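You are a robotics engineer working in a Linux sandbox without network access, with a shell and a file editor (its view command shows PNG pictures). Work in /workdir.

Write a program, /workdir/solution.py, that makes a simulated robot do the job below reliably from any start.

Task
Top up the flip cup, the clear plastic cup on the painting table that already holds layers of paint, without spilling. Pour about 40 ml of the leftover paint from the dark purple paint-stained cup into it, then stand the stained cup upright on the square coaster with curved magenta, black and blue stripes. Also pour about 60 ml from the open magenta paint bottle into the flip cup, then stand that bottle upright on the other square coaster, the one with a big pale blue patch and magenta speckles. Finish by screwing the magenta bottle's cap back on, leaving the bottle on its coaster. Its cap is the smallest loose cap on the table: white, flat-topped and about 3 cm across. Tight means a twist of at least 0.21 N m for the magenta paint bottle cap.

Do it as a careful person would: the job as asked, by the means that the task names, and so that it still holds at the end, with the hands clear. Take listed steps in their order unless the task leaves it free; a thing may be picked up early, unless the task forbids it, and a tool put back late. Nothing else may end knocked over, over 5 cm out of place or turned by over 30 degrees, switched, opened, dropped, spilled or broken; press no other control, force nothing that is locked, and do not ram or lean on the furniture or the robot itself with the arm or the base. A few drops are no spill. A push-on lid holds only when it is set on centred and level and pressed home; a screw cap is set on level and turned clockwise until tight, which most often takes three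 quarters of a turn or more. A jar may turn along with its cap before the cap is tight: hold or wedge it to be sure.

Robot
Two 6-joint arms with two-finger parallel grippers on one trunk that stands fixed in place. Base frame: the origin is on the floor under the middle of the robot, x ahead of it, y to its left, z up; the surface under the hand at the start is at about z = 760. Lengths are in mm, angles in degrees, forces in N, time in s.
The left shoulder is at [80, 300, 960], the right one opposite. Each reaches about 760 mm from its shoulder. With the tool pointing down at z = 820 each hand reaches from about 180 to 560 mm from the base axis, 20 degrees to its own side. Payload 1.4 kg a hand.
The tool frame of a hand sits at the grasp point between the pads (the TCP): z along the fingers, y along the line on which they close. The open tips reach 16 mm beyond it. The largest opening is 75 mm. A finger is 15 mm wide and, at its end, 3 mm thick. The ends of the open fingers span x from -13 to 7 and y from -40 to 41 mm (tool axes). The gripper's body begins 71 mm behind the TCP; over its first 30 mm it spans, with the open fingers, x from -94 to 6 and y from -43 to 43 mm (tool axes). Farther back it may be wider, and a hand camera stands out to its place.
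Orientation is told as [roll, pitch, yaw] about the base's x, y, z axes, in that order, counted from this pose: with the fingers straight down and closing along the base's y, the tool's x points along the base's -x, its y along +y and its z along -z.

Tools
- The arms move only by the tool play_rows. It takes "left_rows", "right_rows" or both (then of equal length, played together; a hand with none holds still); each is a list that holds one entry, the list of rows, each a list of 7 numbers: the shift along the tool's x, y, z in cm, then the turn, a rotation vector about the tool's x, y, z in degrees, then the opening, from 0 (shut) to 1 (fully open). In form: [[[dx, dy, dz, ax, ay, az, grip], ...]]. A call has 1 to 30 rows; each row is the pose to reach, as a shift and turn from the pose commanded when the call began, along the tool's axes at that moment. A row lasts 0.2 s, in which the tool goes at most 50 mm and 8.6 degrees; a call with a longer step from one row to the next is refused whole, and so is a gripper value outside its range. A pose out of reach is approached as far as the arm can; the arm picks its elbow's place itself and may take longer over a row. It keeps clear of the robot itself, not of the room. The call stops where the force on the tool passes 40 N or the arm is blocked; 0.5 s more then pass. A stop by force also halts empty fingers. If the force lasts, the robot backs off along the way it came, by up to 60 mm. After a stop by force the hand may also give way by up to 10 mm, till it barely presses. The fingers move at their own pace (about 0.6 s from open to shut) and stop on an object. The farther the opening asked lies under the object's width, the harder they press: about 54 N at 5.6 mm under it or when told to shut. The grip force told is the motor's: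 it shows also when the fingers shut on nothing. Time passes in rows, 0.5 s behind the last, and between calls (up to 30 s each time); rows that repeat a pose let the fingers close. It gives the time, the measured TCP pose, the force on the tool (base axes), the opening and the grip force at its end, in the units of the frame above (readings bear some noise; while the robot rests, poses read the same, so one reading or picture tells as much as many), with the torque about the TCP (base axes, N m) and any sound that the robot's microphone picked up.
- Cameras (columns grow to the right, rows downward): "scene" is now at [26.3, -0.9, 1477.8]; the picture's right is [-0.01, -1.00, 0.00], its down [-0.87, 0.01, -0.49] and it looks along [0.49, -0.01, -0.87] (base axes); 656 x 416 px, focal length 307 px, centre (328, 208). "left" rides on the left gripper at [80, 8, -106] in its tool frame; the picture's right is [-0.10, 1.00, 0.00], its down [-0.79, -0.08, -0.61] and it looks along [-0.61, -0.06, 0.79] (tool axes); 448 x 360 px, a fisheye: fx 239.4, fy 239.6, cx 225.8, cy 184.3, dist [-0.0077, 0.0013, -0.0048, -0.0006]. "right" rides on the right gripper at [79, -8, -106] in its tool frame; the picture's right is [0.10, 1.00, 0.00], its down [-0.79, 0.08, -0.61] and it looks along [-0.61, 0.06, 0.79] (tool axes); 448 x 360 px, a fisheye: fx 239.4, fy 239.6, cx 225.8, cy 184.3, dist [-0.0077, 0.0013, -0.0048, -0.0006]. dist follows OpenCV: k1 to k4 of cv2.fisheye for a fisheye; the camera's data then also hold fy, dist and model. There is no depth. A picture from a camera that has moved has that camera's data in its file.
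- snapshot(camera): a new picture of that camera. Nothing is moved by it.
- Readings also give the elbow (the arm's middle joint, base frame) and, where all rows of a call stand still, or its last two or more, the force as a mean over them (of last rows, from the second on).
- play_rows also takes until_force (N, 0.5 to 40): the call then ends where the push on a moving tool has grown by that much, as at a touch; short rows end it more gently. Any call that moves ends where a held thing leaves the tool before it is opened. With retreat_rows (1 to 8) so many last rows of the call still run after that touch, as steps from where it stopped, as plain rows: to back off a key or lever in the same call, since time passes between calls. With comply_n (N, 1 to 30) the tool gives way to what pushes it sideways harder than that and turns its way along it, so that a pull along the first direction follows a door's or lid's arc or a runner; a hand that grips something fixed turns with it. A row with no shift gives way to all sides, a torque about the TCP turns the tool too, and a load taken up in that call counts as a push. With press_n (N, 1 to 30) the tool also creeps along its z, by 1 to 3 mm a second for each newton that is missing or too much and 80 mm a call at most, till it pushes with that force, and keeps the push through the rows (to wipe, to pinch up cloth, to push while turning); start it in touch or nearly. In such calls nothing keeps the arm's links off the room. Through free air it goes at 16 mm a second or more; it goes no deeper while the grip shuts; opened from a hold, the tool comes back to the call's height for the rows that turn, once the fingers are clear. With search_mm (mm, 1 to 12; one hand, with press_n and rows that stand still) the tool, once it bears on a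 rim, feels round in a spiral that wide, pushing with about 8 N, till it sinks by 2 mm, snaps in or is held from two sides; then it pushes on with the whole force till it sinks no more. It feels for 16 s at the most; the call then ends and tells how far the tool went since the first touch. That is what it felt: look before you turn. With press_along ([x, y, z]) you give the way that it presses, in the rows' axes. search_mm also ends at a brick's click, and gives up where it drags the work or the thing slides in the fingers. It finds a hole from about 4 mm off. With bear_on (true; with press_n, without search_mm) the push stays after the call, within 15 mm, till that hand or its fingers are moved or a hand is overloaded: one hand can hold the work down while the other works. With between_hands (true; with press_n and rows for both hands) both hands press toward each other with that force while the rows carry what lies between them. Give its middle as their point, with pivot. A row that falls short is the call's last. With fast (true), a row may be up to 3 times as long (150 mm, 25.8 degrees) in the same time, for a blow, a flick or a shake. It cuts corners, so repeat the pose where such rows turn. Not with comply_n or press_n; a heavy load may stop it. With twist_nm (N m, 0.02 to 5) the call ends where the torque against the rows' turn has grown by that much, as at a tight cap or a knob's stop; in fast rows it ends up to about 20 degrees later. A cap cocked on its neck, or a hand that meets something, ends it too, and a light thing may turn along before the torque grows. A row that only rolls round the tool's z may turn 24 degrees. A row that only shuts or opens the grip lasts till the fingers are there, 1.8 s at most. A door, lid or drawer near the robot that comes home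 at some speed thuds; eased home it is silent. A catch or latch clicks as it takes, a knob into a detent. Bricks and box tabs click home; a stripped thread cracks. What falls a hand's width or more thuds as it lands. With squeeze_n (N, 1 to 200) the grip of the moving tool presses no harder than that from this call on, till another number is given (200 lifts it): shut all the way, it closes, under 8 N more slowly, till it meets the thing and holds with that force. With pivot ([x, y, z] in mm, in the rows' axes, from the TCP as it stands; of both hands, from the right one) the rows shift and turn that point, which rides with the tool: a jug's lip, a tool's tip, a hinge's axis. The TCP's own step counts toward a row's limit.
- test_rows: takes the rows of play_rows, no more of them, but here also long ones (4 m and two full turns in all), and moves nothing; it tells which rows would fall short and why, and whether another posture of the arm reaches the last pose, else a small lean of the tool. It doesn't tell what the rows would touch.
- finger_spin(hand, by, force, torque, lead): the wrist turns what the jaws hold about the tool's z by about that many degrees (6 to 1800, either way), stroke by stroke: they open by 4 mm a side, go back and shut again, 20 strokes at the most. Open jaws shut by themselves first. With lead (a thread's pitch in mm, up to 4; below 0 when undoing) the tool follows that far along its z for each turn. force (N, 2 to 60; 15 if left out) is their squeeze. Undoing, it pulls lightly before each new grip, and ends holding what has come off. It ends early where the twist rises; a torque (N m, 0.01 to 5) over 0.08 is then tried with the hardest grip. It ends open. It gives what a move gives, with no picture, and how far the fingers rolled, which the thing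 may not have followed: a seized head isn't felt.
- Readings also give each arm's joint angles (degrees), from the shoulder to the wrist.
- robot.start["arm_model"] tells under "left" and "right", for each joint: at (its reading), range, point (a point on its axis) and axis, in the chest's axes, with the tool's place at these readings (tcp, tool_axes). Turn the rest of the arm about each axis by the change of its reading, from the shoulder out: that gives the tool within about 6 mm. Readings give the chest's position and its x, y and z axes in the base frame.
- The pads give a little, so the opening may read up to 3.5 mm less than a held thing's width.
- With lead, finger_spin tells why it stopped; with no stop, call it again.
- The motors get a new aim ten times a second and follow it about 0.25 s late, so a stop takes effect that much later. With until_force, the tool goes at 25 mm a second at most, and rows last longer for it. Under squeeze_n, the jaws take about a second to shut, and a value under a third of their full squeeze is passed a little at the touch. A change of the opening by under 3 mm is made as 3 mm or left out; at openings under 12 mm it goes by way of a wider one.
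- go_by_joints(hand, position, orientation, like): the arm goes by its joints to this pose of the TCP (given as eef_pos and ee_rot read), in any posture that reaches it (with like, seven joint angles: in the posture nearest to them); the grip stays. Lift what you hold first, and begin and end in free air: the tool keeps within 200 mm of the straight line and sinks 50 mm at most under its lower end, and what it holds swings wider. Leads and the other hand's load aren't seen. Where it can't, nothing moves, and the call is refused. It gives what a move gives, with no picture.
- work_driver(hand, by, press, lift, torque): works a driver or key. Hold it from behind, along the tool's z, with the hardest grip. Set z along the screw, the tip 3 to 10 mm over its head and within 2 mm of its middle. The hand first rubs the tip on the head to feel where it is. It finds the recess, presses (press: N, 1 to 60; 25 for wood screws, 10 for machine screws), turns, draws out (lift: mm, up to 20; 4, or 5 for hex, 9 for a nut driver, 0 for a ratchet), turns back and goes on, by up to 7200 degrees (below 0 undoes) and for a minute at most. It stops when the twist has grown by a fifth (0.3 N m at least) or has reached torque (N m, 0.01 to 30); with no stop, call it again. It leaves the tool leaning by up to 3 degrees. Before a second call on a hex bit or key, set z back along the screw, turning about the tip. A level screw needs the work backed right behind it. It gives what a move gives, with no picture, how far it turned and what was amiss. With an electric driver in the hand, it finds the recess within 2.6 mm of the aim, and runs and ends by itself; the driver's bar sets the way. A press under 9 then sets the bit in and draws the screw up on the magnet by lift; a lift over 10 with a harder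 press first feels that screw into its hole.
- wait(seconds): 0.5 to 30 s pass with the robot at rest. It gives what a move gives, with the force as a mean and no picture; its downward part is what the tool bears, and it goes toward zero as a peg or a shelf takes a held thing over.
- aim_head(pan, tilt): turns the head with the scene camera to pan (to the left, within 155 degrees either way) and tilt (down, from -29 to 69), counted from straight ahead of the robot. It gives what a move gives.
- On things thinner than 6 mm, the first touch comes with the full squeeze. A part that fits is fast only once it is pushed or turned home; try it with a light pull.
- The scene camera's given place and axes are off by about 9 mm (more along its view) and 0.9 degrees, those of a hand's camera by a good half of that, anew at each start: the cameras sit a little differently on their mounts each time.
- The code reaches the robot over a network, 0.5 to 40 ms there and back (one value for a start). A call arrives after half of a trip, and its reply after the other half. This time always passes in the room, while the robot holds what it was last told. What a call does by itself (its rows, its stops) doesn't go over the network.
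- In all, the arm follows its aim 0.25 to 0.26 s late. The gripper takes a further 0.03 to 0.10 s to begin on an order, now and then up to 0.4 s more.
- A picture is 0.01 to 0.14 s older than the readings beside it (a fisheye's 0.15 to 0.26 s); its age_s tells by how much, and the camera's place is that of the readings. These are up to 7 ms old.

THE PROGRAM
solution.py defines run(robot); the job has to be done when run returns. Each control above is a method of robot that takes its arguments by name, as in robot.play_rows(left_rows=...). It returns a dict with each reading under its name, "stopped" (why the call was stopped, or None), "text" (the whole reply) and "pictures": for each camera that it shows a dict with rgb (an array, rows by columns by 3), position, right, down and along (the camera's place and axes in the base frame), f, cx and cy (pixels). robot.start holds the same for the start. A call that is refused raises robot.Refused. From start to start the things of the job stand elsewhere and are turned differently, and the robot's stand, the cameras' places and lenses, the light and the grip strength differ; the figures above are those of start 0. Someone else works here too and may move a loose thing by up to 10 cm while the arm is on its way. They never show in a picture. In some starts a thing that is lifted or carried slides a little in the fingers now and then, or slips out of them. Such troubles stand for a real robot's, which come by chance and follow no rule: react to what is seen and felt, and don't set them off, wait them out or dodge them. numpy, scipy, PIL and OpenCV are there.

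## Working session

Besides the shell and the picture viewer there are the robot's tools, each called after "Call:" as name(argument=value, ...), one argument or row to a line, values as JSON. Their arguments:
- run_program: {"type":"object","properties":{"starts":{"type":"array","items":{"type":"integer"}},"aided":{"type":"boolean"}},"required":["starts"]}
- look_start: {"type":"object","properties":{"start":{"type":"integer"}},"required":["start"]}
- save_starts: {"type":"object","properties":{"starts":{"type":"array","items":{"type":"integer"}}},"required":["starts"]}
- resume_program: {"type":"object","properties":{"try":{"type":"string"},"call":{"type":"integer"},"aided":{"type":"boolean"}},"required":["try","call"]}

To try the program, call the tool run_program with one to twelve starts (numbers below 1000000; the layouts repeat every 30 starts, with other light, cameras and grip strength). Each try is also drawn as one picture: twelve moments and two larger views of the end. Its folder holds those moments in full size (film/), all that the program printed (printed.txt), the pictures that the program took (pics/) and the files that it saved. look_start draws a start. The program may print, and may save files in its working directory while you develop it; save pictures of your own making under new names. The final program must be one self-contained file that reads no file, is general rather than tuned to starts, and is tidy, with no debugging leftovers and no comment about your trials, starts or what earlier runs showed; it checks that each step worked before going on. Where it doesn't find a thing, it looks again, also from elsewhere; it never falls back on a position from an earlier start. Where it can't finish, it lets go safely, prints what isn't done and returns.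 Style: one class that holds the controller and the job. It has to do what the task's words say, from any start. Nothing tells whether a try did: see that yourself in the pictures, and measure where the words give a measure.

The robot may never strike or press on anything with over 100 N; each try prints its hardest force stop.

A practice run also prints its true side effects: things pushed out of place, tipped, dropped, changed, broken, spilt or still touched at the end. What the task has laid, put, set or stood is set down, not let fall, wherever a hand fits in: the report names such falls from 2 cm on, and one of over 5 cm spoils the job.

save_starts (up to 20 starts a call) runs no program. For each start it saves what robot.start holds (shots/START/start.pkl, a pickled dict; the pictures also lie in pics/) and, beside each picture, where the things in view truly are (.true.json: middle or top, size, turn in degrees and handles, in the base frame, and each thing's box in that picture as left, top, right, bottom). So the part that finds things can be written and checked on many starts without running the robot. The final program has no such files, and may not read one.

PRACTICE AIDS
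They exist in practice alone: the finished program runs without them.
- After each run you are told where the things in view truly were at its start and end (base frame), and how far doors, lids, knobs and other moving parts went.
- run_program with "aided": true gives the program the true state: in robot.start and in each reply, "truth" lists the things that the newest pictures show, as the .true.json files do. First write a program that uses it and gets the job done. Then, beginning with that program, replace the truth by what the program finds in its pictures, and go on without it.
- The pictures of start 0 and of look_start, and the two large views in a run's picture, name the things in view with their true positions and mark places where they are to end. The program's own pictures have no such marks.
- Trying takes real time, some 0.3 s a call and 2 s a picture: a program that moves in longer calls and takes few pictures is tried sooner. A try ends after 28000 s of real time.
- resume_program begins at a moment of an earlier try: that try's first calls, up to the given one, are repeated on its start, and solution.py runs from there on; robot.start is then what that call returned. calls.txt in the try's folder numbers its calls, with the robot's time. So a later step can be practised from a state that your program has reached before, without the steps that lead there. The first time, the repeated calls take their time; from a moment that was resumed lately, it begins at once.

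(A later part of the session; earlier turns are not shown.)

```bash
cd /workdir; cat src/3_control.py src/4_find.py
```

```text
class PaintJob:
    """The controller of both arms, and the job."""

    def __init__(self, robot):
        self.robot = robot
        self.reading = dict(robot.start)
        self.calibration = np.zeros(48)
        self.covariance = np.diag(np.r_[SCENE_SPREAD, ARM_SPREAD, ARM_SPREAD] ** 2)
        self.scene = None
        self.things = {}
        self.level = USUAL_LEVEL
        self.missing = {}
        self.arms = {}
        for side in SIGN:
            place, axes = self.read_pose(side)
            camera = self.make_view(side, robot.start['pictures'][side])
            self.arms[side] = SimpleNamespace(
                aim=(place, axes), lag=np.zeros(6), grip=1.0, held=None,
                seen_at=self.joints(side), mount=(axes.T @ (camera.place - place),
                                                  axes.T @ camera.axes))

    # ---- Readings and calibration ----

    def call(self, tool, **arguments):
        reply = getattr(self.robot, tool)(**arguments)
        self.reading.update(reply)
        return reply

    def read_pose(self, side):
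        axes = Rotation.from_euler('xyz', self.reading[side + '_ee_rot'], degrees=True)
        return np.array(self.reading[side + '_eef_pos'], float), axes.as_matrix() @ TOOL_DOWN

    def joints(self, side):
        return inverse(side, *self.read_pose(side))

    def width(self, side):
        return self.reading[side + '_gripper_width']

    def true_skeleton(self, side, q, calibration=None):
        errors = (self.calibration if calibration is None else calibration)[PART[side]]
        joints, place, axes = skeleton(side, q + errors[OFFSET] + errors[DRIFT])
        return joints + errors[SHIFT], place + errors[SHIFT], axes

    def pose(self, side):
        """Where the tool truly is."""
        return self.true_skeleton(side, self.joints(side))[1:]

    def held_pose(self, side):
        """Foot point and axes of what a hand holds."""
        (place, axes), held = self.pose(side), self.arms[side].held
        return place + axes @ held.foot, axes @ held.axes

    def tool_pose(self, side, foot, axes):
        """The tool's pose that gives the held thing this foot point and these axes."""
        held = self.arms[side].held
        tool = axes @ held.axes.T
        return foot - tool @ held.foot, tool

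    def joints_for(self, side, pose):
        """The joint readings at which the tool truly has this pose."""
        errors = self.calibration[PART[side]]
        return inverse(side, pose[0] - errors[SHIFT], pose[1]) - errors[OFFSET] - errors[DRIFT]

    def mount(self, side, calibration):
        error = calibration[PART[side]][MOUNT]
        place, axes = self.arms[side].mount
        return place + error[:3], turn(error[3:]) @ axes

    def place_camera(self, view, calibration):
        """Set a view's place and axes according to a calibration."""
        if view.camera == 'scene':
            error = calibration[PART['scene']]
            view.place, view.axes = view.told[0] + error[:3], turn(error[3:]) @ view.told[1]
        else:
            _, place, axes = self.true_skeleton(view.camera, view.joints, calibration)
            shift, rotation = self.mount(view.camera, calibration)
            view.place, view.axes = place + axes @ shift, axes @ rotation

    def refine(self, misfit, start, tolerance):
        """Calibration and covariance that weigh pixel misfits against what is known so far."""
        root = np.linalg.cholesky(self.covariance)
        state = np.linalg.solve(root, start - self.calibration)
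        for _ in range(4):
            calibration = self.calibration + root @ state
            error = misfit(calibration)
            slope = np.array([misfit(calibration + 1e-3 * step) - error for step in root.T]) * 1e3
            weight = 1 / (tolerance * np.sqrt(1 + (error ** 2).sum(1, keepdims=True) / tolerance ** 2))
            slope = (slope * weight).reshape(len(state), -1)
            information = slope @ slope.T + np.eye(len(state))
            state -= np.linalg.solve(information, slope @ (error * weight).ravel() + state)
        return self.calibration + root @ state, root @ np.linalg.inv(information) @ root.T

    def register(self, view):
        """Update the calibration from the cloth in a hand's view; tell whether it was found."""
        arm, scene = self.arms[view.camera], self.scene
        drift = np.arange(48)[PART[view.camera]][DRIFT]
        kept = np.exp(-np.linalg.norm(view.joints - arm.seen_at) / 40 - 0.02)
        arm.seen_at = view.joints
        self.calibration[drift] *= kept
        self.covariance[drift] *= kept
        self.covariance[:, drift] *= kept
        self.covariance[drift, drift] += (1 - kept ** 2) * ARM_SPREAD[DRIFT] ** 2

        def misfit(calibration):
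            self.place_camera(view, calibration)
            self.place_camera(scene, calibration)
            return project(view, on_table(scene, there)) - here

        rough = self.covariance.diagonal()[PART[view.camera]][OFFSET].max() > 2
        result, found = (self.calibration, self.covariance), False
        for search, tolerance in ((24, 4), (8, 2), (4, 1)) if rough else ((7, 2), (4, 1)):
            self.place_camera(view, result[0])
            self.place_camera(scene, result[0])
            here, there = match_cloth(view, scene, search)
            if len(here) < 10:
                break
            if search > 10:
                error = misfit(result[0])
                alike = np.linalg.norm(error[:, None] - error, axis=-1) < 9
                here, there = (pixels[alike[alike.sum(1).argmax()]] for pixels in (here, there))
            result = self.refine(misfit, result[0], tolerance)
        else:
            fitting = np.linalg.norm(misfit(result[0]), axis=1) < 1.6
            found = fitting.sum() >= max(10, 0.45 * len(fitting))
        if found:
            self.calibration, self.covariance = result
        self.place_camera(view, self.calibration)
        self.place_camera(scene, self.calibration)
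        return found

    def calibrate_mount(self, side, views):
        """Fix the camera's place on the hand from the open fingertips, dark in all views."""
        bright = np.sort([view.rgb.mean(-1, dtype=np.float32) for view in views], 0)[-1]
        limit = 0.45 * (np.percentile(bright[170:260, 100:350], 10)
                        + np.percentile(bright[130:200, 100:350], 60))
        dark = cv2.resize(bright[120:250], None, fx=4, fy=4, interpolation=cv2.INTER_CUBIC) < limit
        labels = cv2.connectedComponents(dark.astype(np.uint8))[1]
        points = FINGERTIP * [[1, -1, 1], [1, 1, 1]]

        def tips(calibration):
            place, axes = self.mount(side, calibration)
            return to_pixels(views[0], (points - place) @ axes)

        seen = []
        for (column, _), outward in zip(tips(self.calibration), (-1, 1)):
            rows, columns = np.nonzero(labels == labels[4 * 110, int(4 * (column + 18 * outward))])
            top = rows.min()
            seen.append([(columns[rows < top + 16].mean() - 1.5) / 4, (top - 2) / 4 + 120])
        if np.abs(tips(self.calibration) - seen).max() < 20:
            self.calibration, self.covariance = self.refine(
                lambda calibration: tips(calibration) - seen, self.calibration, 0.8)

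    # ---- Pictures ----

    def make_view(self, camera, picture):
        left, _, right = np.linalg.svd(np.c_[picture['right'], picture['down'], picture['along']])
        told = np.array(picture['position'], float), left @ right
        fisheye = picture.get('model') == 'fisheye'
        return SimpleNamespace(
            camera=camera, rgb=np.ascontiguousarray(picture['rgb']), told=told,
            place=told[0], axes=told[1], joints=self.joints(camera) if camera in SIGN else None,
            focal=np.array([picture['f'], picture.get('fy', picture['f'])]),
            centre=np.array([picture['cx'], picture['cy']]) - 0.5,
            level=self.level, edges={}, lens=np.r_[picture['dist'][::-1], 1] if fisheye else None)

    def snapshot(self, camera):
        view = self.make_view(camera, self.call('snapshot', camera=camera)['pictures'][camera])
        self.place_camera(view, self.calibration)
        return view

    def look(self, camera):
        """A calibrated view, with the parts that the robot itself hides marked."""
        self.call('wait', seconds=0.5)
        view = self.snapshot(camera)
        view.open = self.open_part(view)
        if camera in SIGN:
            view.registered = self.register(view)
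        return view

    def open_part(self, view):
        """Mask that is 1 where the robot is not in the way."""
        mask = np.ones(view.rgb.shape[:2], np.uint8)
        ball = ring(12) @ view.axes.T
        for side in SIGN:
            place, axes = self.pose(side)
            if side != view.camera:
                for sphere in self.spheres(side, self.joints(side), with_load=False):
                    hide(mask, view, sphere[:3] + ball * (sphere[3] + 6))
                continue
            half = self.width(side) / 2
            for sign in (-1, 1):
                finger = [(7, half - 1, 17), (7, half + 4, 17), (-9, half - 1, 16),
                          (-94, half - 1, -62), (7, half - 1, -64), (7, half + 24, -52)]
                hide(mask, view, place + (np.array(finger) * [1, sign, 1]) @ axes.T)
            body = itertools.product((-94, 8), np.linspace(-45, 45, 5), (-100, -62))
            hide(mask, view, place + np.array(list(body)) @ axes.T)
        if view.lens is not None:
            lit = np.zeros_like(mask)
            mask &= cv2.circle(lit, tuple(view.centre.astype(int).tolist()), 245, 1, -1)
        return mask.astype(np.float32)

    # ---- Motion ----

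    def send(self, side, poses, **options):
        """Play commanded poses, one a row; return the reason if the robot stopped early."""
        arm = self.arms[side]
        for first in range(0, len(poses), 30):
            part, (place, axes) = poses[first:first + 30], arm.aim
            rows = [np.r_[axes.T @ (p - place) / 10, turn_vector(axes.T @ a), arm.grip].tolist()
                    for p, a in part]
            reply = self.call('play_rows', **{side + '_rows': [rows]}, **options)
            arm.aim = part[-1]
            trouble = reply['stopped'] or ('out of reach' in reply['text'] and 'out of reach')
            if trouble or 'press_n' in options:
                arm.aim, arm.lag = self.read_pose(side), np.zeros(6)
            self.check_grip(side, trouble)
            if trouble:
                return trouble
        return None

    def check_grip(self, side, trouble):
        """Give up the present step if the fingers have lost what they held."""
        arm = self.arms[side]
        if arm.held and arm.grip == 0:
            if trouble:
                self.call('wait', seconds=1.0)
            if self.width(side) < GRASPS[arm.held.name].widths[0] - 6:
                name = arm.held.name
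                self.things[name], arm.held = np.r_[self.held_pose(side)[0][:2], TABLE], None
                raise RuntimeError(f'the {name} slipped out of the fingers')

    def follow(self, side, path, pace=1.0, **options):
        """Go through joint readings, keeping the present sag and allowing for joint friction."""
        arm = self.arms[side]
        path = np.vstack([self.joints(side), *path])
        poses = [forward(side, q) for q in path]
        steps = [max(np.linalg.norm(b[0] - a[0]) / 30,
                     np.linalg.norm(turn_vector(a[1].T @ b[1])) / 5, 1e-6)
                 for a, b in zip(poses, poses[1:])]
        along = np.r_[0, np.cumsum(steps)] / pace
        count = int(along[-1] * 1.1) + 1
        speeds = np.minimum(np.minimum(np.arange(count), np.arange(count)[::-1]) + 1, 3.0)
        while along[-1] * speeds.max() > speeds.sum():
            speeds = np.insert(speeds, len(speeds) // 2, 3.0)
        stations = np.cumsum(speeds) / speeds.sum() * along[-1]
        last = path[0]
        sag = inverse(side, *arm.aim) - last - JOINT_FRICTION * arm.lag
        commands = []
        for q in np.array([np.interp(stations, along, joint) for joint in path.T]).T:
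            arm.lag = np.clip(arm.lag + (q - last) / 0.1, -1, 1)
            last = q
            commands.append(forward(side, np.clip(q + sag + JOINT_FRICTION * arm.lag,
                                                  JOINT_RANGE[:, 0] + 0.3, JOINT_RANGE[:, 1] - 0.3)))
        return self.send(side, commands, **options)

    def glide(self, side, pose, pace=0.4, **options):
        """Move the tool along a straight line."""
        path = [self.joints_for(side, step) for step in straight(self.pose(side), pose)]
        return self.follow(side, path, pace, **options)

    def settle(self, side, pose, tolerance=1.2):
        """Work off what sag and friction have left of the way to a pose."""
        for _ in range(4):
            place, axes = self.pose(side)
            if max(np.linalg.norm(place - pose[0]),
                   2 * np.linalg.norm(turn_vector(axes.T @ pose[1]))) < tolerance:
                break
            if self.glide(side, pose):
                break

    def set_grip(self, side, opening, **options):
        arm = self.arms[side]
        arm.grip = opening
        self.send(side, [arm.aim] * (6 if opening == 0 else 3), **options)

    # ---- Planning ----

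    def spheres(self, side, q, with_load=True, width=None):
        joints, place, axes = self.true_skeleton(side, q)
        spheres = arm_spheres(side, joints, place, axes, width or self.width(side))
        held = self.arms[side].held
        if held and with_load:
            points = place + (held.foot + held.skin @ held.axes.T) @ axes.T
            spheres = np.vstack([spheres, np.c_[points, np.zeros(len(points))]])
        return spheres

    def clearance(self, side, path, ignore=(), other=None, width=None):
        """Least gap to the things, table, far clutter, trunk and other arm at each step."""
        if other is None:
            other = self.spheres(OTHER[side], self.joints(OTHER[side]))
        spheres = np.array([self.spheres(side, q, width=width) for q in path])
        points, radii = spheres[..., :3], spheres[..., 3]
        x, y, z = np.moveaxis(points, -1, 0)
        gaps = [z - TABLE + 14, np.maximum(x - 30, np.abs(y) - 100),
                np.hypot((x - 165).clip(0), (z - 905).clip(0)) + np.where(radii > 45, 100, 0)]
        gaps += [distance_to(SHAPES[name], points - foot) + (14 if name in PATTERNS else 0)
                 for name, foot in self.things.items() if name not in ignore]
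        if 'flip cup' in self.things:
            edge = max(self.things['flip cup'][0] + 60, 640)
            gaps += [np.maximum(edge + depth - x, z - TABLE - height)
                     for depth, height in ((0, 85), (150, 300))]
        if len(other):
            squares = ((points ** 2).sum(-1)[..., None] + (other[:, :3] ** 2).sum(1)
                       - 2 * points @ other[:, :3].T)
            gaps.append((np.sqrt(np.abs(squares)) - other[:, 3]).min(-1) - 12)
        return (np.min(gaps, 0) - radii).min(1)

    def merit(self, side, poses, enough=35, **options):
        """How well a set of poses keeps off obstacles and joint stops; below 0 if it does not."""
        path = [self.joints_for(side, pose) for pose in poses]
        margin = joint_margin(path) - 2
        if margin < 0:
            return margin - 100
        gap = self.clearance(side, path, **options).min()
        return gap if gap < 0 else np.sqrt(min(gap / enough, 1) * min(margin / 12, 1))

    def swing(self, side, start, end):
        """Joint readings from one pose to another, by the joints; a held thing stays upright."""
        first, last = self.joints_for(side, start), self.joints_for(side, end)
        path = np.linspace(first, last, int(np.abs(last - first).max() / 3) + 2)[1:]
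        held = self.arms[side].held
        if held is None or held.name == 'cap':
            return list(path)
        leans = np.linspace(start[1] @ held.axes[:, 2], end[1] @ held.axes[:, 2], len(path) + 1)[1:]
        poses = [self.true_skeleton(side, q)[1:] for q in path]
        return [self.joints_for(side, (place, turn_onto(axes @ held.axes[:, 2], lean) @ axes))
                for (place, axes), lean in zip(poses, leans)]

    def candidate_paths(self, side, goal, exits):
        """Reachable ways to a pose that begin with one of some shifts, the shortest first."""
        start = self.pose(side)
        routes, least = [], min(0.5, joint_margin(self.joints(side)) - 0.5)
        detours = [None] if self.arms[side].held else [None, self.home(side)]
        detours += [((start[0] + goal[0]) / 2 * [1, 1, 0] + [x, y * SIGN[side], 1040],
                     start[1] @ turn(turn_vector(start[1].T @ goal[1]) / 2))
                    for x, y in ((0, 0), (-80, 0), (0, 120), (60, 60))]
        for shift, drop, via in itertools.product(exits, RISES, detours):
            high, over = (start[0] + shift, start[1]), (goal[0] + drop * UP, goal[1])
            stations = [high, over] if via is None else [high, via, over]
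            length = sum(np.linalg.norm(a[0] - b[0]) for a, b in zip(stations, stations[1:]))
            routes.append((length + np.linalg.norm(shift) + drop + 100 * len(stations), stations))
        for _, stations in sorted(routes, key=lambda route: route[0]):
            if joint_margin([self.joints_for(side, pose) for pose in stations]) < least:
                continue
            path = [self.joints_for(side, pose) for pose in straight(start, stations[0])]
            for a, b in zip(stations, stations[1:]):
                path += self.swing(side, a, b)
            path += [self.joints_for(side, pose) for pose in straight(stations[-1], goal)]
            if joint_margin(path) >= least:
                yield path

    def route(self, side, goal):
        """A short way to a pose that keeps clear of everything, or None."""
        ends = self.clearance(side, [self.joints(side), self.joints_for(side, goal)])
        best, most = None, -np.inf
        for exits in (np.multiply.outer(RISES, UP), np.vstack([ring(6) * 40 + z * UP for z in (40, 100)])):
            for path in itertools.islice(self.candidate_paths(side, goal, exits), 100):
                moved = np.abs(np.array(path)[:, None] - [path[0], path[-1]]).max(-1)
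                gaps = self.clearance(side, path)
                spare = (gaps - np.minimum((ends - 3 + moved * 1.5).min(1), 30)).min()
                if spare >= 0:
                    return path
                if spare > most and (spare > -18 or gaps.min() > 0):
                    best, most = path, spare
            if most > -14:
                break
        return best

    def pursue(self, side, path):
        """Follow a route to its end, or give up the present step."""
        if path is None:
            raise RuntimeError(f'the {side} hand has no clear way')
        trouble = self.follow(side, path, 0.6 if self.arms[side].held else 1.0)
        if trouble:
            raise RuntimeError(f'the {side} hand was stopped: {trouble}')

    def travel(self, side, goal):
        self.pursue(side, self.route(side, goal))

    def approach(self, side, path, name, watcher):
        """Follow a route toward a thing, unless a look on the way shows that it was moved."""
        known, zone = self.things[name], SHAPES[name] + [0, MOVED_BY]
        if path is not None and zone[-1, 0] > 30:
            stop = np.argmax([(distance_to(zone, spheres[:, :3] - known) - spheres[:, 3]).min() < 12
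                              for spheres in (self.spheres(side, q) for q in path)])
            if stop > 2:
                self.pursue(side, path[:stop])
                self.find(name, [self.look(watcher)])
                if np.linalg.norm(self.things[name] - known) > 15:
                    return False
                path = path[stop:]
        self.pursue(side, path)
        return True

    @staticmethod
    def home(side):
        return np.array([340.0, 340.0 * SIGN[side], 1015.0]), attitude(0, 72)

    def calibrate(self):
        """Take the scene picture that all others refer to, and let each hand see the table."""
        for side in SIGN:
            place, axes = self.pose(side)
            self.glide(side, (place + 100 * UP, axes), 1.0)
            self.travel(side, self.home(side))
        self.call('aim_head', pan=0, tilt=55)
        self.scene = self.look('scene')
        self.scene.cloth = self.scene.open
        views = []
        for side, sign in SIGN.items():
            own = [self.look(side)]
            for x, y, azimuth, pitch in ((370, 170, 10, 75), (520, 190, 5, 60), (420, 130, 70, 66)):
                self.travel(side, (np.array([x, y * sign, 1000.0]), attitude(-azimuth * sign, pitch)))
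                own.append(self.look(side))
            self.travel(side, self.home(side))
            if sum(view.registered for view in own) < 2:
                raise RuntimeError(f'the {side} camera does not recognise the table')
            self.calibrate_mount(side, own)
            views += [view for view in own if view.registered]
        scene = PART['scene']
        gain = self.covariance[:, scene] @ np.linalg.inv(self.covariance[scene, scene])
        self.covariance -= 0.9999 * gain @ self.covariance[scene]
        return [view for view in views if self.register(view)]


    # ---- Finding things ----

    def mask_for(self, name, view):
        """Where in a view neither the robot nor another thing hides a thing."""
        mask = view.open.copy()
        bodies = {other: (foot, np.eye(3)) for other, foot in self.things.items()}
        bodies.update({arm.held.name: self.held_pose(side)
                       for side, arm in self.arms.items() if arm.held})
        reach = np.linalg.norm(bodies[name][0] - view.place) if name in bodies else np.inf
        for other, (foot, axes) in bodies.items():
            behind = np.linalg.norm(foot - view.place) > reach + 20 and name not in PATTERNS
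            if other != name and SHAPES[other][-1, 0] > 30 and not behind:
                hide(mask, view, foot + (skin(SHAPES[other]) * 1.04) @ axes.T)
        return mask

    def search(self, name, views, centre, reach):
        masks = [self.mask_for(name, view) for view in views]
        if name in PATTERNS:
            return search_coaster(name, views, masks, centre, reach)
        taken = [(foot, SHAPES[name][0, 1] + SHAPES[other][0, 1])
                 for other, foot in self.things.items() if other != name and other not in PATTERNS]
        return search_round(name, views, masks, centre, reach, taken)

    def find(self, name, views):
        """Measure a thing's place anew, also if it was moved; tell whether it was seen."""
        known = self.things[name]
        foot, match = self.search(name, views, known, 15)
        if match < GOOD_MATCH[name] + 0.1:
            if all(view.camera in SIGN for view in views):
                views = views + [self.look('scene')]
            joint = self.search(name, views, known, 15)
            elsewhere, better = self.search(name, views, known, 135)
            if better > joint[1] + 0.07:
                foot, match = elsewhere, better
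            elif joint[1] > match:
                foot, match = joint
        if match >= GOOD_MATCH[name]:
            self.things[name] = foot
        return match >= GOOD_MATCH[name]

    def check_hold(self, side, views):
        """Measure how far the held thing has slid and turned between the fingers."""
        held, (place, axes) = self.arms[side].held, self.pose(side)
        spread = np.zeros((4, 6))
        spread[0, :3], spread[1, :3], spread[2, 3:] = 3 * axes[:, 0], 3 * axes[:, 2], 5 * axes[:, 1]
        spread[3, :3] = 7 * axes @ held.axes[:, 2]
        masks = [self.mask_for(held.name, view) for view in views]
        if held.name == 'cap':
            spread[:3] *= 0.6
            spread[3, :3] = 0.7 * axes[:, 1]
            masks = [np.ones_like(mask) for mask in masks]
        foot, lean, match, before = fit_pose(held.name, views, masks, place, *self.held_pose(side), spread)
        if match >= 0.8 * GOOD_MATCH[held.name] and (match > before + 0.06 or held.name == 'cap'):
            held.foot, held.axes = axes.T @ (foot - place), axes.T @ lean

    def glance(self):
        """See in the scene camera whether anything has been moved."""
        view = self.look('scene')
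        for name, known in self.things.items():
            covered = any(np.linalg.norm(foot - known) < 40 and foot[2] > known[2]
                          for foot in self.things.values())
            if name == 'cap' or covered:
                continue
            _, match = self.search(name, [view], known, 10)
            if match < GOOD_MATCH[name]:
                foot, better = self.search(name, [view], known, 135)
                if better > max(GOOD_MATCH[name], match) + 0.07:
                    self.things[name] = foot

    def viewpoints(self, side, name, height, ranges, elevations, busy=()):
        """Poses from which a hand sees a thing past the other arm's poses, best first."""
        other = OTHER[side]
        path = [self.joints_for(other, pose) for pose in busy] or [self.joints(other)]
        arm = np.vstack([self.spheres(other, q) for q in path])
        screen = np.vstack([self.spheres(other, q, with_load=False) for q in path])
        target = self.things[name] + height * UP
        shift = self.mount(side, self.calibration)[0]
        rest = self.joints_for(side, self.home(side))
        choices = []
        for azimuth, reach, elevation, off, roll in itertools.product(
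                range(-120, 121, 15), ranges, elevations, (12, 26), (0, -90, 90, 180)):
            axes = attitude(azimuth, elevation, roll)
            camera = target - reach * axes[:, 2]
            sight = np.linspace(target, camera, 20)[4:] + np.multiply.outer([-18, 0, 18], axes[:, 1])[:, None]
            axes = axes @ turn([0, off, 0])
            pose = camera - axes @ shift, axes
            merit = self.merit(side, [pose], 45, other=arm)
            if merit < 0.3:
                continue
            sight = sight.reshape(-1, 3)
            free = min([(np.linalg.norm(sight[:, None] - screen[:, :3], axis=-1) - screen[:, 3]).min()]
                       + [distance_to(SHAPES[thing], sight - foot).min()
                          for thing, foot in self.things.items() if thing != name])
            if name == 'flip cup':
                free = min(free, (np.linalg.norm(sight[:, None] - arm[:, :3], axis=-1) - arm[:, 3]).min())
            effort = np.abs(self.joints_for(side, pose) - rest).sum() / 1200 + reach / 500
            choices.append((merit + min(free, 15) / 25 - effort, azimuth, pose))
        choices.sort(key=lambda choice: -choice[0])
        distinct = []
        for _, azimuth, pose in choices:
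            if all(abs(azimuth - earlier) > 25 for earlier, _ in distinct):
                distinct.append((azimuth, pose))
        return [pose for _, pose in distinct]

    def watch(self, side, name, height=10, ranges=(280, 350, 440), elevations=(40, 55), busy=()):
        """Bring a free hand's camera to where it sees a thing; return that view."""
        views = []
        for _ in range(3):
            for pose in self.viewpoints(side, name, height, ranges, elevations, busy)[:4]:
                path = self.route(side, pose)
                if path is None:
                    continue
                if not self.approach(side, path, name, side):
                    break
                views.append(self.look(side))
                if self.find(name, views[-1:]):
                    return views[-1]
            else:
                break
        foot, match = self.search(name, views + [self.look('scene')], *WORKSPACE)
        if match < 0.85 * GOOD_MATCH[name] or not views:
            raise RuntimeError(f'the {name} cannot be found')
        self.things[name] = foot
        return views[-1]

    def survey(self):
        """Calibrate, and find all things of the job."""
        views = self.calibrate()
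        for name in ('cup', 'bottle', 'flip cup', 'striped coaster', 'pale coaster', 'cap'):
            some = [self.scene] + views[1::2]
            self.things[name], match = self.search(name, some, *WORKSPACE)
            if match < GOOD_MATCH[name]:
                self.watch('left' if self.things[name][1] > 0 else 'right', name)
        for name, foot in self.things.items():
            hide(self.scene.cloth, self.scene, foot + skin(SHAPES[name]) * [0.9, 0.9, 1])
```

```bash
cd /workdir; cat src/5_handle.py src/6_pour.py
```

```text
    # ---- Taking and setting down ----

    @staticmethod
    def way_in(grasp, foot, azimuth):
        axes = attitude(azimuth, grasp.pitch, grasp.roll)
        return [(foot - back * heading(azimuth) + up * UP, axes) for back, up in grasp.way]

    def grasp_merit(self, side, name, grasp, azimuth):
        way = self.way_in(grasp, self.things[name], azimuth)
        return (self.merit(side, way, ignore=[name], width=75 * grasp.opening)
                - abs(azimuth - np.mean(grasp.azimuths)) / 1000)

    def reach_for(self, side, name, grasp, azimuth):
        """Go in on a thing, looking on the way, and grip it; back out if that fails."""
        planned = self.things[name]
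        self.arms[side].grip = grasp.opening
        self.travel(side, self.way_in(grasp, planned, azimuth)[0])
        for stage in range(len(grasp.way)):
            pose = self.way_in(grasp, self.things[name], azimuth)[stage]
            if self.glide(side, pose, 0.35):
                break
            self.settle(side, pose)
            if stage == len(grasp.way) - 1:
                continue
            view, known = self.look(side), self.things[name]
            foot, match = self.search(name, [view], known, 12)
            if match < (0.6 if stage else 0.9) * GOOD_MATCH[name] or np.linalg.norm(foot - planned) > 14:
                break
            if name == 'bottle':
                foot = foot - heading(azimuth) * (heading(azimuth) @ (foot - known))
            if match >= 0.9 * GOOD_MATCH[name]:
                self.things[name] = foot
        else:
            self.set_grip(side, 0.0, squeeze_n=grasp.squeeze)
            if grasp.widths[0] < self.width(side) < grasp.widths[1]:
                return True
            self.set_grip(side, grasp.opening)
        for pose in self.way_in(grasp, planned, azimuth)[:stage][::-1]:
            self.glide(side, pose)
        return False

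    def grip(self, side, name, grasps, extra_merit=lambda pose: 0):
        """Find a thing where it stands and shut the fingers on it; return their azimuth."""
        for _ in range(4):
            self.glance()
            self.watch(side, name)
            choices = [(self.grasp_merit(side, name, grasp, azimuth), grasp, azimuth)
                       for grasp in grasps for azimuth in grasp.azimuths]
            choices = [(merit + extra_merit(self.way_in(grasp, self.things[name], azimuth)[-1]),
                        grasp, azimuth) for merit, grasp, azimuth in choices if merit > -8]
            for _, grasp, azimuth in sorted(choices, key=lambda choice: -choice[0])[:8]:
                if self.route(side, self.way_in(grasp, self.things[name], azimuth)[0]) is not None:
                    break
            else:
                raise RuntimeError(f'the {name} is out of reach')
            if self.reach_for(side, name, grasp, azimuth):
                return azimuth
        raise RuntimeError(f'the {name} could not be gripped')

    def take(self, side, name):
        """Grip a thing and lift it, unless the hand holds it already."""
        arm = self.arms[side]
        if arm.held:
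            return
        azimuth = self.grip(side, name, [GRASPS[name]])
        place, axes = self.pose(side)
        origin = self.things.pop(name)
        arm.held = SimpleNamespace(
            name=name, origin=origin, azimuth=azimuth, skin=skin(SHAPES[name]),
            foot=axes.T @ (origin - place) * [1, 0, 1], axes=axes.T @ turn([0, 0, azimuth]))
        self.glide(side, (place + 70 * UP, axes))
        self.settle(side, (place + 70 * UP, axes), 4)

    def set_down(self, side, foot, azimuth):
        """Lower the held thing till it stands, let go and draw back."""
        arm, facing = self.arms[side], turn([0, 0, azimuth])
        name = arm.held.name
        near = self.tool_pose(side, foot + 14 * UP, facing)
        self.glide(side, near)
        self.settle(side, near, 2)
        for _ in range(9):
            height = self.held_pose(side)[0][2]
            self.glide(side, self.tool_pose(side, np.r_[foot[:2], height - 5], facing), 0.15)
            if self.held_pose(side)[0][2] > height - 2 and height < foot[2] + 8:
                break
        self.relax(side)
        self.things[name], arm.held = np.r_[self.held_pose(side)[0][:2], foot[2]], None
        self.release(side)

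    def relax(self, side):
        """Bring the command back to where the tool is, so that it presses on nothing."""
        arm = self.arms[side]
        self.send(side, [pose for step in straight(arm.aim, self.read_pose(side))
                         for pose in (step, step)])
        arm.lag = np.zeros(6)

    def release(self, side, distance=70):
        """Open the fingers and draw them back from what stands between them."""
        self.set_grip(side, 1.0)
        self.glide(side, self.drawn_back(self.pose(side), distance), 0.35)

    @staticmethod
    def drawn_back(pose, distance=70):
        place, axes = pose
        if axes[2, 2] < -0.85:
            return place + 45 * UP, axes
        return place - distance * axes[:, 2] * [1, 1, 0] / np.hypot(*axes[:2, 2]) + 6 * UP, axes

    def stand_on(self, side, name, coaster):
        """Stand a thing on a coaster, watched by the other hand."""
        watcher, azimuths = OTHER[side], GRASPS[name].azimuths

        def top():
            return self.things[coaster] + COASTER_SHAPE[-1, 0] * UP

        def poses(azimuth):
            place, axes = self.tool_pose(side, top(), turn([0, 0, azimuth]))
            return [(place + 45 * UP, axes), (place, axes), self.drawn_back((place, axes))]

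        self.take(side, name)
        self.glance()
        for _ in range(4):
            planned = self.things[coaster]
            azimuth = max(azimuths, key=lambda azimuth: self.merit(
                side, poses(azimuth), ignore=[coaster], other=(), width=75)
                - abs(azimuth - np.mean(azimuths)) / 1000)
            self.watch(watcher, coaster, busy=poses(azimuth) + [self.pose(side)])
            if np.linalg.norm(self.things[coaster] - planned) > 15:
                continue
            self.travel(side, poses(azimuth)[0])
            view = self.look(watcher)
            self.check_hold(side, [view, self.look('scene')])
            self.find(coaster, [view])
            if np.linalg.norm(self.things[coaster] - planned) < 15:
                break
        else:
            raise RuntimeError(f'the {coaster} does not stay in place')
        self.set_down(side, top(), azimuth)
        if not self.stands_on(name, coaster, [self.look(watcher), self.look('scene')]):
            raise RuntimeError(f'the {name} is not seen standing on the {coaster}')
        self.go_home()

    def stands_on(self, name, coaster, views):
        """Whether a thing is seen upright and near the middle of a coaster."""
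        seen = self.find(name, views)
        foot, match = self.search(coaster, views, self.things[coaster], MOVED_BY + 20)
        if match >= GOOD_MATCH[coaster] and np.linalg.norm(foot - self.things[coaster]) > 20:
            self.things[coaster] = foot
        return seen and np.linalg.norm((self.things[name] - self.things[coaster])[:2]) < 22

    def go_home(self):
        """Take the empty hands out of the way, the higher one first."""
        for side in sorted(SIGN, key=lambda side: -self.pose(side)[0][2]):
            away = np.linalg.norm(self.pose(side)[0] - self.home(side)[0])
            if not self.arms[side].held and away > 30:
                self.travel(side, self.home(side))

    # ---- Pouring ----

    def pour_pose(self, side, way, tilt, rise=0):
        """The tool's pose that tilts the held thing with its lip over the flip cup, just clear."""
        held, flip = self.arms[side].held, self.things['flip cup']
        azimuth, toward = way
        height, radius = SHAPES[held.name][-1]
        lean = turn(np.cross(UP, heading(toward)) * tilt)
        axes = lean @ turn([0, 0, azimuth])
        foot = flip - 6 * heading(toward) - lean @ (radius * heading(toward) + height * UP)
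        place, tool = self.tool_pose(side, foot, axes)
        hand = arm_spheres(side, np.zeros((4, 3)), place, tool, self.width(side))[:HAND_SPHERES]
        body = np.vstack([hand, np.c_[foot + held.skin @ axes.T, np.zeros(len(held.skin))]])
        aside = np.hypot(*(body[:, :2] - flip[:2]).T) - FLIP_SHAPE[-1, 1] - body[:, 3]
        below = body[:, 3] + POUR_GAP - np.maximum(aside - 8, 0) * 1.2 - (body[:, 2] - flip[2])
        return place + (FLIP_SHAPE[-1, 0] + below.max() + rise) * UP, tool

    def pour_poses(self, side, way):
        tilts = POURS[self.arms[side].held.name].tilts
        return [self.pour_pose(side, way, tilts[0], 40)] + [self.pour_pose(side, way, t) for t in tilts]

    def plan_pour(self, side):
        """Azimuth of the fingers and direction of a low pour from the hand's own side."""
        held, choices = self.arms[side].held, []
        lip = held.foot + held.axes[:, 2] * SHAPES[held.name][-1, 0]
        for azimuth, aside in itertools.product(range(-130, 91, 5), (45, 60, 75, 90)):
            for way in ((azimuth, azimuth - aside), (azimuth, azimuth + aside)):
                across = -SIGN[side] * heading(way[1])[1]
                if across < 0:
                    continue
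                poses = self.pour_poses(side, way)
                merit = self.merit(side, poses, ignore=['flip cup'], other=())
                fall = (poses[3][0] + poses[3][1] @ lip)[2] - TABLE - FLIP_SHAPE[-1, 0]
                choices.append((merit - fall / 300 + across / 5, merit, way))
        _, merit, way = max(choices)
        if merit < 0:
            raise RuntimeError('the flip cup is out of reach')
        return way

    def approach_flip_cup(self, side):
        """Bring the watching hand and the paint to the flip cup; return the way to pour."""
        watcher = OTHER[side]
        self.glance()
        for _ in range(4):
            planned = self.things['flip cup']
            way = self.plan_pour(side)
            poses = self.pour_poses(side, way)
            self.watch(watcher, 'flip cup', 70, (270, 310, 360), (50, 58), poses + [self.pose(side)])
            if (np.linalg.norm(self.things['flip cup'] - planned) > 15
                    or not self.approach(side, self.route(side, poses[0]), 'flip cup', watcher)):
                continue
            view = self.look(watcher)
            self.check_hold(side, [view, self.look('scene')])
            if self.find('flip cup', [view]) and np.linalg.norm(self.things['flip cup'] - planned) < 15:
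                return way, view
        raise RuntimeError('the flip cup cannot be kept in view')

    def read_gauge(self, side, gauge):
        """Update the paint level; tell whether it was clear and whether paint is falling."""
        for _ in range(2):
            view = self.snapshot(OTHER[side])
            level, contrast = paint_level(gauge, view, self.level - 4, self.level + 9)
            if contrast > 0.35 * gauge.contrast:
                self.level, view.open = level, self.open_part(view)
                return True, stream_shows(gauge, view, self.mask_for('flip cup', view))
        return False, False

    def dose(self, side, way, gauge, wanted):
        """Tilt till the level will end at the wanted one; return the tilt and if the level told."""
        plan = POURS[self.arms[side].held.name]
        tilt, streams, history = plan.tilts[0], [], []
        for _ in range(150):
            clear, falling = self.read_gauge(side, gauge)
            if falling:
                streams = [angle for angle in streams if angle > tilt - 8] + [tilt]
            history.append((self.reading['time_s'], self.level))
            then, before = history[max(len(history) - 3, 0)]
            rate = ML_PER_MM * max(self.level - before, 0) / max(history[-1][0] - then, 0.5)
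            risen = self.level > history[0][1] + 0.9
            if not clear or ML_PER_MM * (wanted - self.level) < plan.tail + 0.5 * rate:
                break
            if len(streams) >= 5 and not risen:
                tilt = min(streams[0] + plan.blind, plan.tilts[-1])
                self.glide(side, self.pour_pose(side, way, tilt))
                self.call('wait', seconds=1.5)
                self.read_gauge(side, gauge)
                if self.level < history[0][1] + 1.5:
                    self.call('wait', seconds=7.0)
                    return tilt, False
            elif risen and rate > 3.5:
                self.call('wait', seconds=0.5)
            elif tilt < plan.tilts[-1]:
                tilt += plan.step if risen else 1.0 if len(streams) > 1 else 2.0
                self.glide(side, self.pour_pose(side, way, tilt))
            else:
                break
        return tilt, True

    def pour(self, side, name):
        """Pour into the flip cup while the other hand watches the level."""
        plan = POURS[name]
        self.take(side, name)
        way, view = self.approach_flip_cup(side)
        gauge = make_gauge(view, self.things['flip cup'])
        self.level, gauge.contrast = paint_level(gauge, view, self.level - 6, self.level + 8)
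        base = self.level - (0 if self.missing else SKIN_HEIGHT)
        wanted = base + self.missing.get(name, plan.amount) / ML_PER_MM
        self.glide(side, self.pour_pose(side, way, plan.tilts[0]))
        self.settle(side, self.pour_pose(side, way, plan.tilts[0]), 3)
        tilt, measured = self.dose(side, way, gauge, wanted)
        self.follow(side, [self.joints_for(side, self.pour_pose(side, way, angle))
                           for angle in np.linspace(tilt, plan.tilts[0], 12)])
        self.call('wait', seconds=3.0)
        self.read_gauge(side, gauge)
        self.glide(side, self.pour_poses(side, way)[0])
        measured = measured or self.level > base + 4
        missing = self.missing[name] = ML_PER_MM * (wanted - self.level) if measured else 0
        if missing > 0.22 * plan.amount:
            raise RuntimeError(f'{missing:.0f} ml from the {name} are still missing')
        print(f'Poured about {plan.amount - missing:.0f} ml from the {name},',
              'by the level.' if measured else 'by the tilt, as the level could not be read.')
        self.go_home()
```

```bash
cd /workdir; cat src/7_cap.py src/8_job.py src/dbg.py; ls; ls dev | head -100
```

```text
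    # ---- The cap ----

    def cap_pose(self, foot, azimuth):
        return self.tool_pose('right', foot, turn([0, 0, azimuth]))

    def cap_azimuth(self):
        x, y, _ = self.held_pose('right')[1][:, 0]
        return np.degrees(np.arctan2(y, x))

    def plan_strokes(self, holder):
        """Merit, start and end of the best stroke on the cap beside the left arm's spheres."""
        mouth = self.things['bottle'] + MOUTH_HEIGHT * UP
        azimuths = np.arange(-40, 116, 8)
        merits = [self.merit('right', [self.cap_pose(mouth + rise * UP, azimuth) for rise in (-13, 34)],
                             20, ignore=['bottle'], other=holder, width=44)
                  for azimuth in azimuths]
        return max((min(merits[k:k + count + 1]) + count / 20, azimuths[k + count], azimuths[k])
                   for count in range(4, 11) for k in range(len(azimuths) - count))

    def steady_bottle(self):
        """Hold the bottle on its coaster with the left hand, leaving room for the right."""
        def room(pose):
            return self.plan_strokes(self.spheres('left', self.joints_for('left', pose), width=57))[0]

        if self.arms['left'].grip > 0:
            self.grip('left', 'bottle', STEADYING_GRASPS, room)
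            self.relax('left')

    def find_mouth(self, mouth):
        """Middle of the bottle's mouth at its known height, as the right hand sees it past the cap."""
        view = self.look('right')
        self.check_hold('right', [view])
        mouth, match = search_mouth(view, mouth)
        if match < GOOD_MATCH['mouth']:
            raise RuntimeError("the bottle's mouth cannot be seen")
        self.things['bottle'] = np.r_[mouth[:2], self.things['bottle'][2]]
        return mouth

    def lower_cap(self, mouth, azimuth):
        """Lower the cap along the neck's axis till it rests; return its height."""
        for rise, tolerance in ((8, 1.2), (3, 0.5)):
            self.glide('right', self.cap_pose(mouth + rise * UP, azimuth), 0.25)
            self.settle('right', self.cap_pose(mouth + rise * UP, azimuth), tolerance)
        heights = [self.held_pose('right')[0][2]]
        while len(heights) < 3 or heights[-3] - heights[-1] > 2 and heights[-1] > mouth[2] - 16:
            self.glide('right', self.cap_pose(np.r_[mouth[:2], heights[-1] - 3], azimuth), 0.1)
            heights.append(self.held_pose('right')[0][2])
        return heights[-1]

    def feel_for_neck(self):
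        """Let the cap, which rests on the rim, search round for the neck; return its height."""
        self.relax('right')
        self.send('right', [self.arms['right'].aim] * 3, press_n=5, search_mm=6,
                  press_along=(-self.pose('right')[1][2]).tolist())
        return self.held_pose('right')[0][2]

    def seat_cap(self, azimuth):
        """Set the cap level on the neck, so that it sinks onto the thread."""
        mouth = self.things['bottle'] + (MOUTH_HEIGHT + FLEX) * UP
        top = mouth[2]
        self.travel('right', self.cap_pose(mouth + 35 * UP, azimuth))
        for attempt, further in enumerate((0, 0, -1.2, 1.2, 0, -2.4, 2.4)):
            for rise, tolerance in ((33, 1.5), (27, 1.2)):
                self.settle('right', self.cap_pose(mouth + rise * UP, azimuth), tolerance)
                mouth = self.find_mouth(mouth)
            rim = height = self.lower_cap(mouth + further * heading(azimuth), azimuth)
            if attempt and height > top - 7:
                height = self.feel_for_neck()
            if height < top - 7:
                self.relax('right')
                return self.held_pose('right')[0]
            self.lift_cap(14)
            mouth[2] = np.clip(rim + 0.7 * FLEX, top - 4, top + 4)
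        self.lift_cap(20)
        raise RuntimeError('the cap does not go onto the neck')

    def lift_cap(self, rise):
        place, axes = self.pose('right')
        self.glide('right', (place + rise * UP, axes), 0.25)

    def swivel(self, foot, azimuth, **options):
        """Turn the right hand about the bottle's axis; return the angle and any stop."""
        start = self.cap_azimuth()
        path = [self.joints_for('right', self.cap_pose(foot, angle))
                for angle in np.linspace(start, azimuth, int(abs(azimuth - start) / 4) + 2)[1:]]
        stopped = self.follow('right', path, 0.9, **options)
        return start - self.cap_azimuth(), stopped

    def prove_twist(self):
        """Wind the hand on in small steps; return the twist that the cap withstands, if enough."""
        arm, start = self.arms['right'], self.cap_azimuth()
        for _ in range(22):
            place, axes = arm.aim
            wound = axes @ turn(-0.6 * arm.held.axes[:, 2])
            if self.send('right', [(place + (axes - wound) @ arm.held.foot, wound)] * 2):
                break
            twist = self.reading['right_ft_torque'][2]
            if twist >= PROVING_TWIST:
                return twist - JOINT_DRAG
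            if start - self.cap_azimuth() > 10:
                break
        return None

    def regrip(self, foot, azimuth):
        """Open the fingers round the cap, turn them to an azimuth and shut them again."""
        self.relax('right')
        self.set_grip('right', 0.58)
        self.swivel(foot, azimuth)
        self.settle('right', self.cap_pose(foot, azimuth), 2)
        self.set_grip('right', 0.0, squeeze_n=GRASPS['cap'].squeeze)

    def screw(self, foot, start, end):
        """Turn the cap clockwise, stroke by stroke, till it is tight; else take it off again."""
        total = 0
        for _ in range(14):
            turned, stopped = self.swivel(foot, end, twist_nm=STOPPING_TWIST)
            total += turned
            twist = stopped and 'torque' in stopped and self.prove_twist()
            if twist and total >= LEAST_TURN:
                print(f'The cap is tight after {total:.0f} degrees, at about {twist:.2f} N m.')
                return
            if twist:
                self.relax('right')
                self.swivel(foot, start)
                for _ in range(int(np.ceil((total - turned) / (start - end)))):
                    self.regrip(foot, end)
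                    self.swivel(foot, start)
                break
            self.regrip(foot, start)
        self.lift_cap(45)
        raise RuntimeError('the cap does not run down its thread')

    def close_bottle(self):
        """Screw the cap on with the right hand while the left one holds the bottle."""
        self.take('right', 'cap')
        self.travel('right', self.home('right'))
        self.steady_bottle()
        _, start, end = self.plan_strokes(self.spheres('left', self.joints('left')))
        self.screw(self.seat_cap(start), start, end)
        self.arms['right'].held = None

    def clear_hands(self):
        """Open the hands that carry nothing and take them out of the way."""
        for side in ('right', 'left'):
            arm = self.arms[side]
            if arm.held:
                continue
            if arm.grip == 0:
                self.relax(side)
                self.release(side, 52)
                self.travel(side, self.home(side))
        self.go_home()

    # ---- The job ----

    def inspect(self):
        """See that all is as asked, and stand anew what has left its coaster."""
        self.clear_hands()
        for side, name, coaster in PLACINGS:
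            if self.arms[side].held or not (
                    self.stands_on(name, coaster, [self.look('scene')])
                    or self.stands_on(name, coaster, [self.watch(side, name), self.look('scene')])):
                self.stand_on(side, name, coaster)
        self.go_home()

    def let_go(self):
        """Put what the hands still carry back where it was taken from, and clear them."""
        for side, arm in self.arms.items():
            held = arm.held
            if held:
                facing = turn([0, 0, held.azimuth])
                self.travel(side, self.tool_pose(side, held.origin + 45 * UP, facing))
                self.set_down(side, held.origin, held.azimuth)
        self.clear_hands()

    def attempt(self, text, step, tries=3):
        """Try a step till it works; tell whether it did."""
        for count in range(tries):
            try:
                if count:
                    self.clear_hands()
                step()
                return True
            except Exception as trouble:
                print(f'Trouble in {text}: {trouble}')
        return False

    def run(self):
        steps = [('finding the things', self.survey)]
        for side, name, coaster in PLACINGS:
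            steps += [(f'pouring from the {name}', partial(self.pour, side, name)),
                      (f'standing the {name} on the {coaster}',
                       partial(self.stand_on, side, name, coaster))]
        steps += [('screwing the cap on', self.close_bottle), ('the final check', self.inspect)]
        for index, (text, step) in enumerate(steps):
            if not self.attempt(text, step):
                self.attempt('letting go', self.let_go, 2)
                print('Not done:', '; '.join(text for text, _ in steps[index:]))
                return
        print('The job is done.')


def run(robot):
    PaintJob(robot).run()

import pickle, traceback, copy, time
NAMES={'cup':'paint stained cup','flip cup':'flip cup','striped coaster':'magenta and black coaster','bottle':'magenta paint bottle','pale coaster':'pale blue and magenta coaster','cap':'magenta paint bottle cap'}
class Dbg(PaintJob):
    n=0; calls=0
    def log(self,*a): print(f"[{self.calls} {self.reading['time_s']:.0f}]",*a,file=self.f,flush=True)
    def call(self,tool,**a):
        r=super().call(tool,**a); self.calls+=1
        with open('record.pkl','ab') as f: pickle.dump((self.calls,tool,a,{k:v for k,v in r.items() if k not in('pictures','text')}),f)
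        for t in r.get('truth') or []: self.T[t['name']]=t; self.fresh[t['name']]=self.calls
        extra=[l for l in r['text'].split('\n') if not l.startswith(('left_','right_','chest','head','time','left joints allow','right joints allow','taken','stops so far')) and l.strip()]
        if extra or r['stopped']: self.log('>>',tool,extra or r['stopped'])
        return r
    def save(self,v,tag):
        d=dict(vars(v)); d['edges']={}; d['open']=np.packbits(v.open>.5) if hasattr(v,'open') else None; d.pop('cloth',0)
        v.n=self.n
        pickle.dump({'view':d,'T':dict(self.T),'things':dict(self.things),'held':{s:(a.held,self.pose(s),self.width(s)) for s,a in self.arms.items()},'t':self.reading['time_s'],'off':self.off},open(f'v{self.n:03d}_{v.camera}_{tag}.pkl','wb')); self.n+=1
    def look(self,c):
        v=super().look(c); self.save(v,'look')
        if c!='scene' and self.things and not v.registered: self.log('unregistered',v.n,c)
        return v
    def heldtruth(self):
        for s,a in self.arms.items():
            if a.held and self.fresh.get(NAMES[a.held.name],-9)>=self.calls-2:
                t=self.T[NAMES[a.held.name]]; f,A=self.held_pose(s); c=f+A[:,2]*{'cup':62,'bottle':85,'cap':8.5}[a.held.name]
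                return 'err',c-t['centre']-self.off,'tilt',round(np.degrees(np.arccos(min(A[2,2],1))),1),t['tilt'],'w',self.width(s)
        return ()
    def check_hold(self,side,views):
        h=self.arms[side].held; f,A=h.foot.copy(),h.axes.copy(); b=self.heldtruth(); super().check_hold(side,views)
        self.log('  hold',h.name,[v.n for v in views],np.array(_last[0][2:])*10,*b,*(('=>',*self.heldtruth()[:4],'d',h.foot-f,round(turn_vector(h.axes@A.T)[1],1)) if (h.foot!=f).any() else ()))
    def rel(self):
        c,b=self.T.get(NAMES['cap']),self.T.get(NAMES['bottle'])
        return ('true rel',np.array(c['centre'])-b['centre']-[0,0,93.5],'tilts',c['tilt'],b['tilt']) if c and b else ()
    def find_mouth(self,g):
        m=super().find_mouth(g); self.log('  mouth',m,'d',m-g,'rel',self.held_pose('right')[0]-m,*self.rel()); return m
    def lower_cap(self,m,az):
        h=super().lower_cap(m,az); self.log('  lowered',self.held_pose('right')[0]-m,self.reading['right_wrist_force'],*self.rel()); return h
    def swivel(self,foot,az,**k):
        r=super().swivel(foot,az,**k); self.log('  swivel',az,round(r[0],1),bool(r[1]),self.held_pose('right')[0]-foot,self.reading['right_wrist_force'],self.reading['right_ft_torque'],self.width('right'),*self.rel(),[self.T[NAMES[k]]['yaw'] for k in('cap','bottle') if self.T]); return r
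    def err(self,name,foot):
        t=self.T.get(NAMES[name]); return (foot-t['centre']-self.off)[:2] if t else foot
    def search(self,name,views,centre,reach):
        foot,m=super().search(name,views,centre,reach)
        if reach!=10 or m<GOOD_MATCH[name]: self.log('search',name,[getattr(v,'n','?') for v in views],reach,self.err(name,foot),round(float(m),2))
        return foot,m
    def survey(self):
        super().survey()
        if self.T: self.off=np.r_[np.mean([self.err(k,f) for k,f in self.things.items()],0),0]
        self.log('off',self.off,self.calibration[:6])
        for s in SIGN: self.log(s,*[self.calibration[PART[s]][k] for k in(OFFSET,SHIFT,MOUNT)])
    def snapshot(self,c):
        self.snap=super().snapshot(c); return self.snap
    def read_gauge(self,side,gauge):
        c,s=super().read_gauge(side,gauge); self.save(self.snap,'pour'); x=self.arms[side]
        self.log('  pour',self.snap.n,np.array([self.level,10*_lv[0][1],s]),round(np.degrees(np.arccos(self.held_pose(side)[1][2,2])),1),self.T[NAMES[x.held.name]]['tilt'] if self.T else ''); return c,s
    def pursue(self,side,path):
        if self.things and path is not None: self.log('pursue',side,self.true_skeleton(side,path[-1])[1],path[-1].round(),len(path))
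        return super().pursue(side,path)
    def send(self,side,poses,**o):
        r=super().send(side,poses,**o)
        if sys._getframe(1).f_code.co_name in('prove_twist','feel_for_neck'): self.log('  twist',round(self.cap_azimuth(),1),self.reading['right_ft_torque'],self.reading['right_wrist_force'],self.held_pose('right')[0],*self.rel(),[self.T[NAMES[k]]['yaw'] for k in('cap','bottle') if self.T])
        return r
    def attempt(self,text,step,tries=3):
        def s():
            try: step()
            except Exception: self.log(traceback.format_exc(limit=-4)); raise
        return super().attempt(text,s,tries)
import sys
_last=[0]; _fit=fit_pose; _lv=[0]; _pl=paint_level
def paint_level(*a): _lv[0]=_pl(*a); return _lv[0]
def fit_pose(*a): _last[0]=_fit(*a); return _last[0]
def _wrap(name):
    def f(self,*a,**k):
        self.log('==',name,*[x for x in a if isinstance(x,(str,int,float,np.integer))])
        if name in CHECK:
            d={k:v for k,v in vars(self).items() if k not in('robot','f','snap')}; d['reading']={k:v for k,v in d['reading'].items() if k!='pictures'}; d['scene']=copy.copy(d['scene']); d['scene'].edges={}
            pickle.dump(d,open(f'state{self.calls:03d}_{name}.pkl','wb'))
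        t=time.process_time(); r=getattr(PaintJob,name)(self,*a,**k)
        if r is not None and not isinstance(r,SimpleNamespace): self.log('  ->',name,r,f'{time.process_time()-t:.0f}s')
        return r
    setattr(Dbg,name,f)
CHECK=('pour','stand_on','close_bottle','steady_bottle','seat_cap','screw')
for _n in('take','pour','stand_on','set_down','reach_for','close_bottle','seat_cap','screw','plan_pour','steady_bottle','release','dose','inspect','stands_on','let_go'):
    if hasattr(PaintJob,_n): _wrap(_n)
STATE=None
def experiment(j): j.run()
def run(robot):
    np.set_printoptions(precision=1,suppress=True,linewidth=170)
    if STATE:
        j=Dbg.__new__(Dbg); vars(j).update(pickle.load(open(STATE,'rb'))); j.robot=robot; j.reading.update(robot.start)
    else:
        j=Dbg(robot); j.T={}; j.fresh={}; j.off=np.zeros(3)
    j.f=open('log.txt','w')
    import builtins; globals()['print']=lambda *a,**k:(builtins.print(*a,**k),k or j.log('PRINT',*a))
    try: experiment(j)
    except Exception: j.log(traceback.format_exc()); print(traceback.format_exc()[-400:])
__pycache__
dev
pics
runs
shots
solution.py
src
start0
view
_k.py
ba.pkl
base.py
c2.py
crop.py
e1.py
e2.py
e3.py
e4.py
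e5.py
e6.py
e7.py
e8.py
e9.py
ed.py
fake.py
kin.py
lay.py
lg.sh
lv.py
m2.py
mk.sh
mkreplay.py
mont.py
ov.py
pl.sh
rec.py
replay.py
src_v19
src_v20
sub.py
sv.py
t1.py
t10.py
t11.py
t12.py
t13.py
t14.py
t15.py
t16.py
t17.py
t18.py
t19.py
t2.py
t20.py
t21.py
t22.py
t23.py
t24.py
t25.py
t26.py
t27.py
t28.py
t29.py
t3.py
t30.py
t31.py
t32.py
t33.py
t34.py
t35.py
t36.py
t37.py
t38.py
t39.py
t4.py
t40.py
t41.py
t42.py
t43.py
t44.py
t45.py
t46.py
t47.py
t48.py
t5.py
t5h.py
t6.py
t7.py
t8.py
t9.py
vis.py
```

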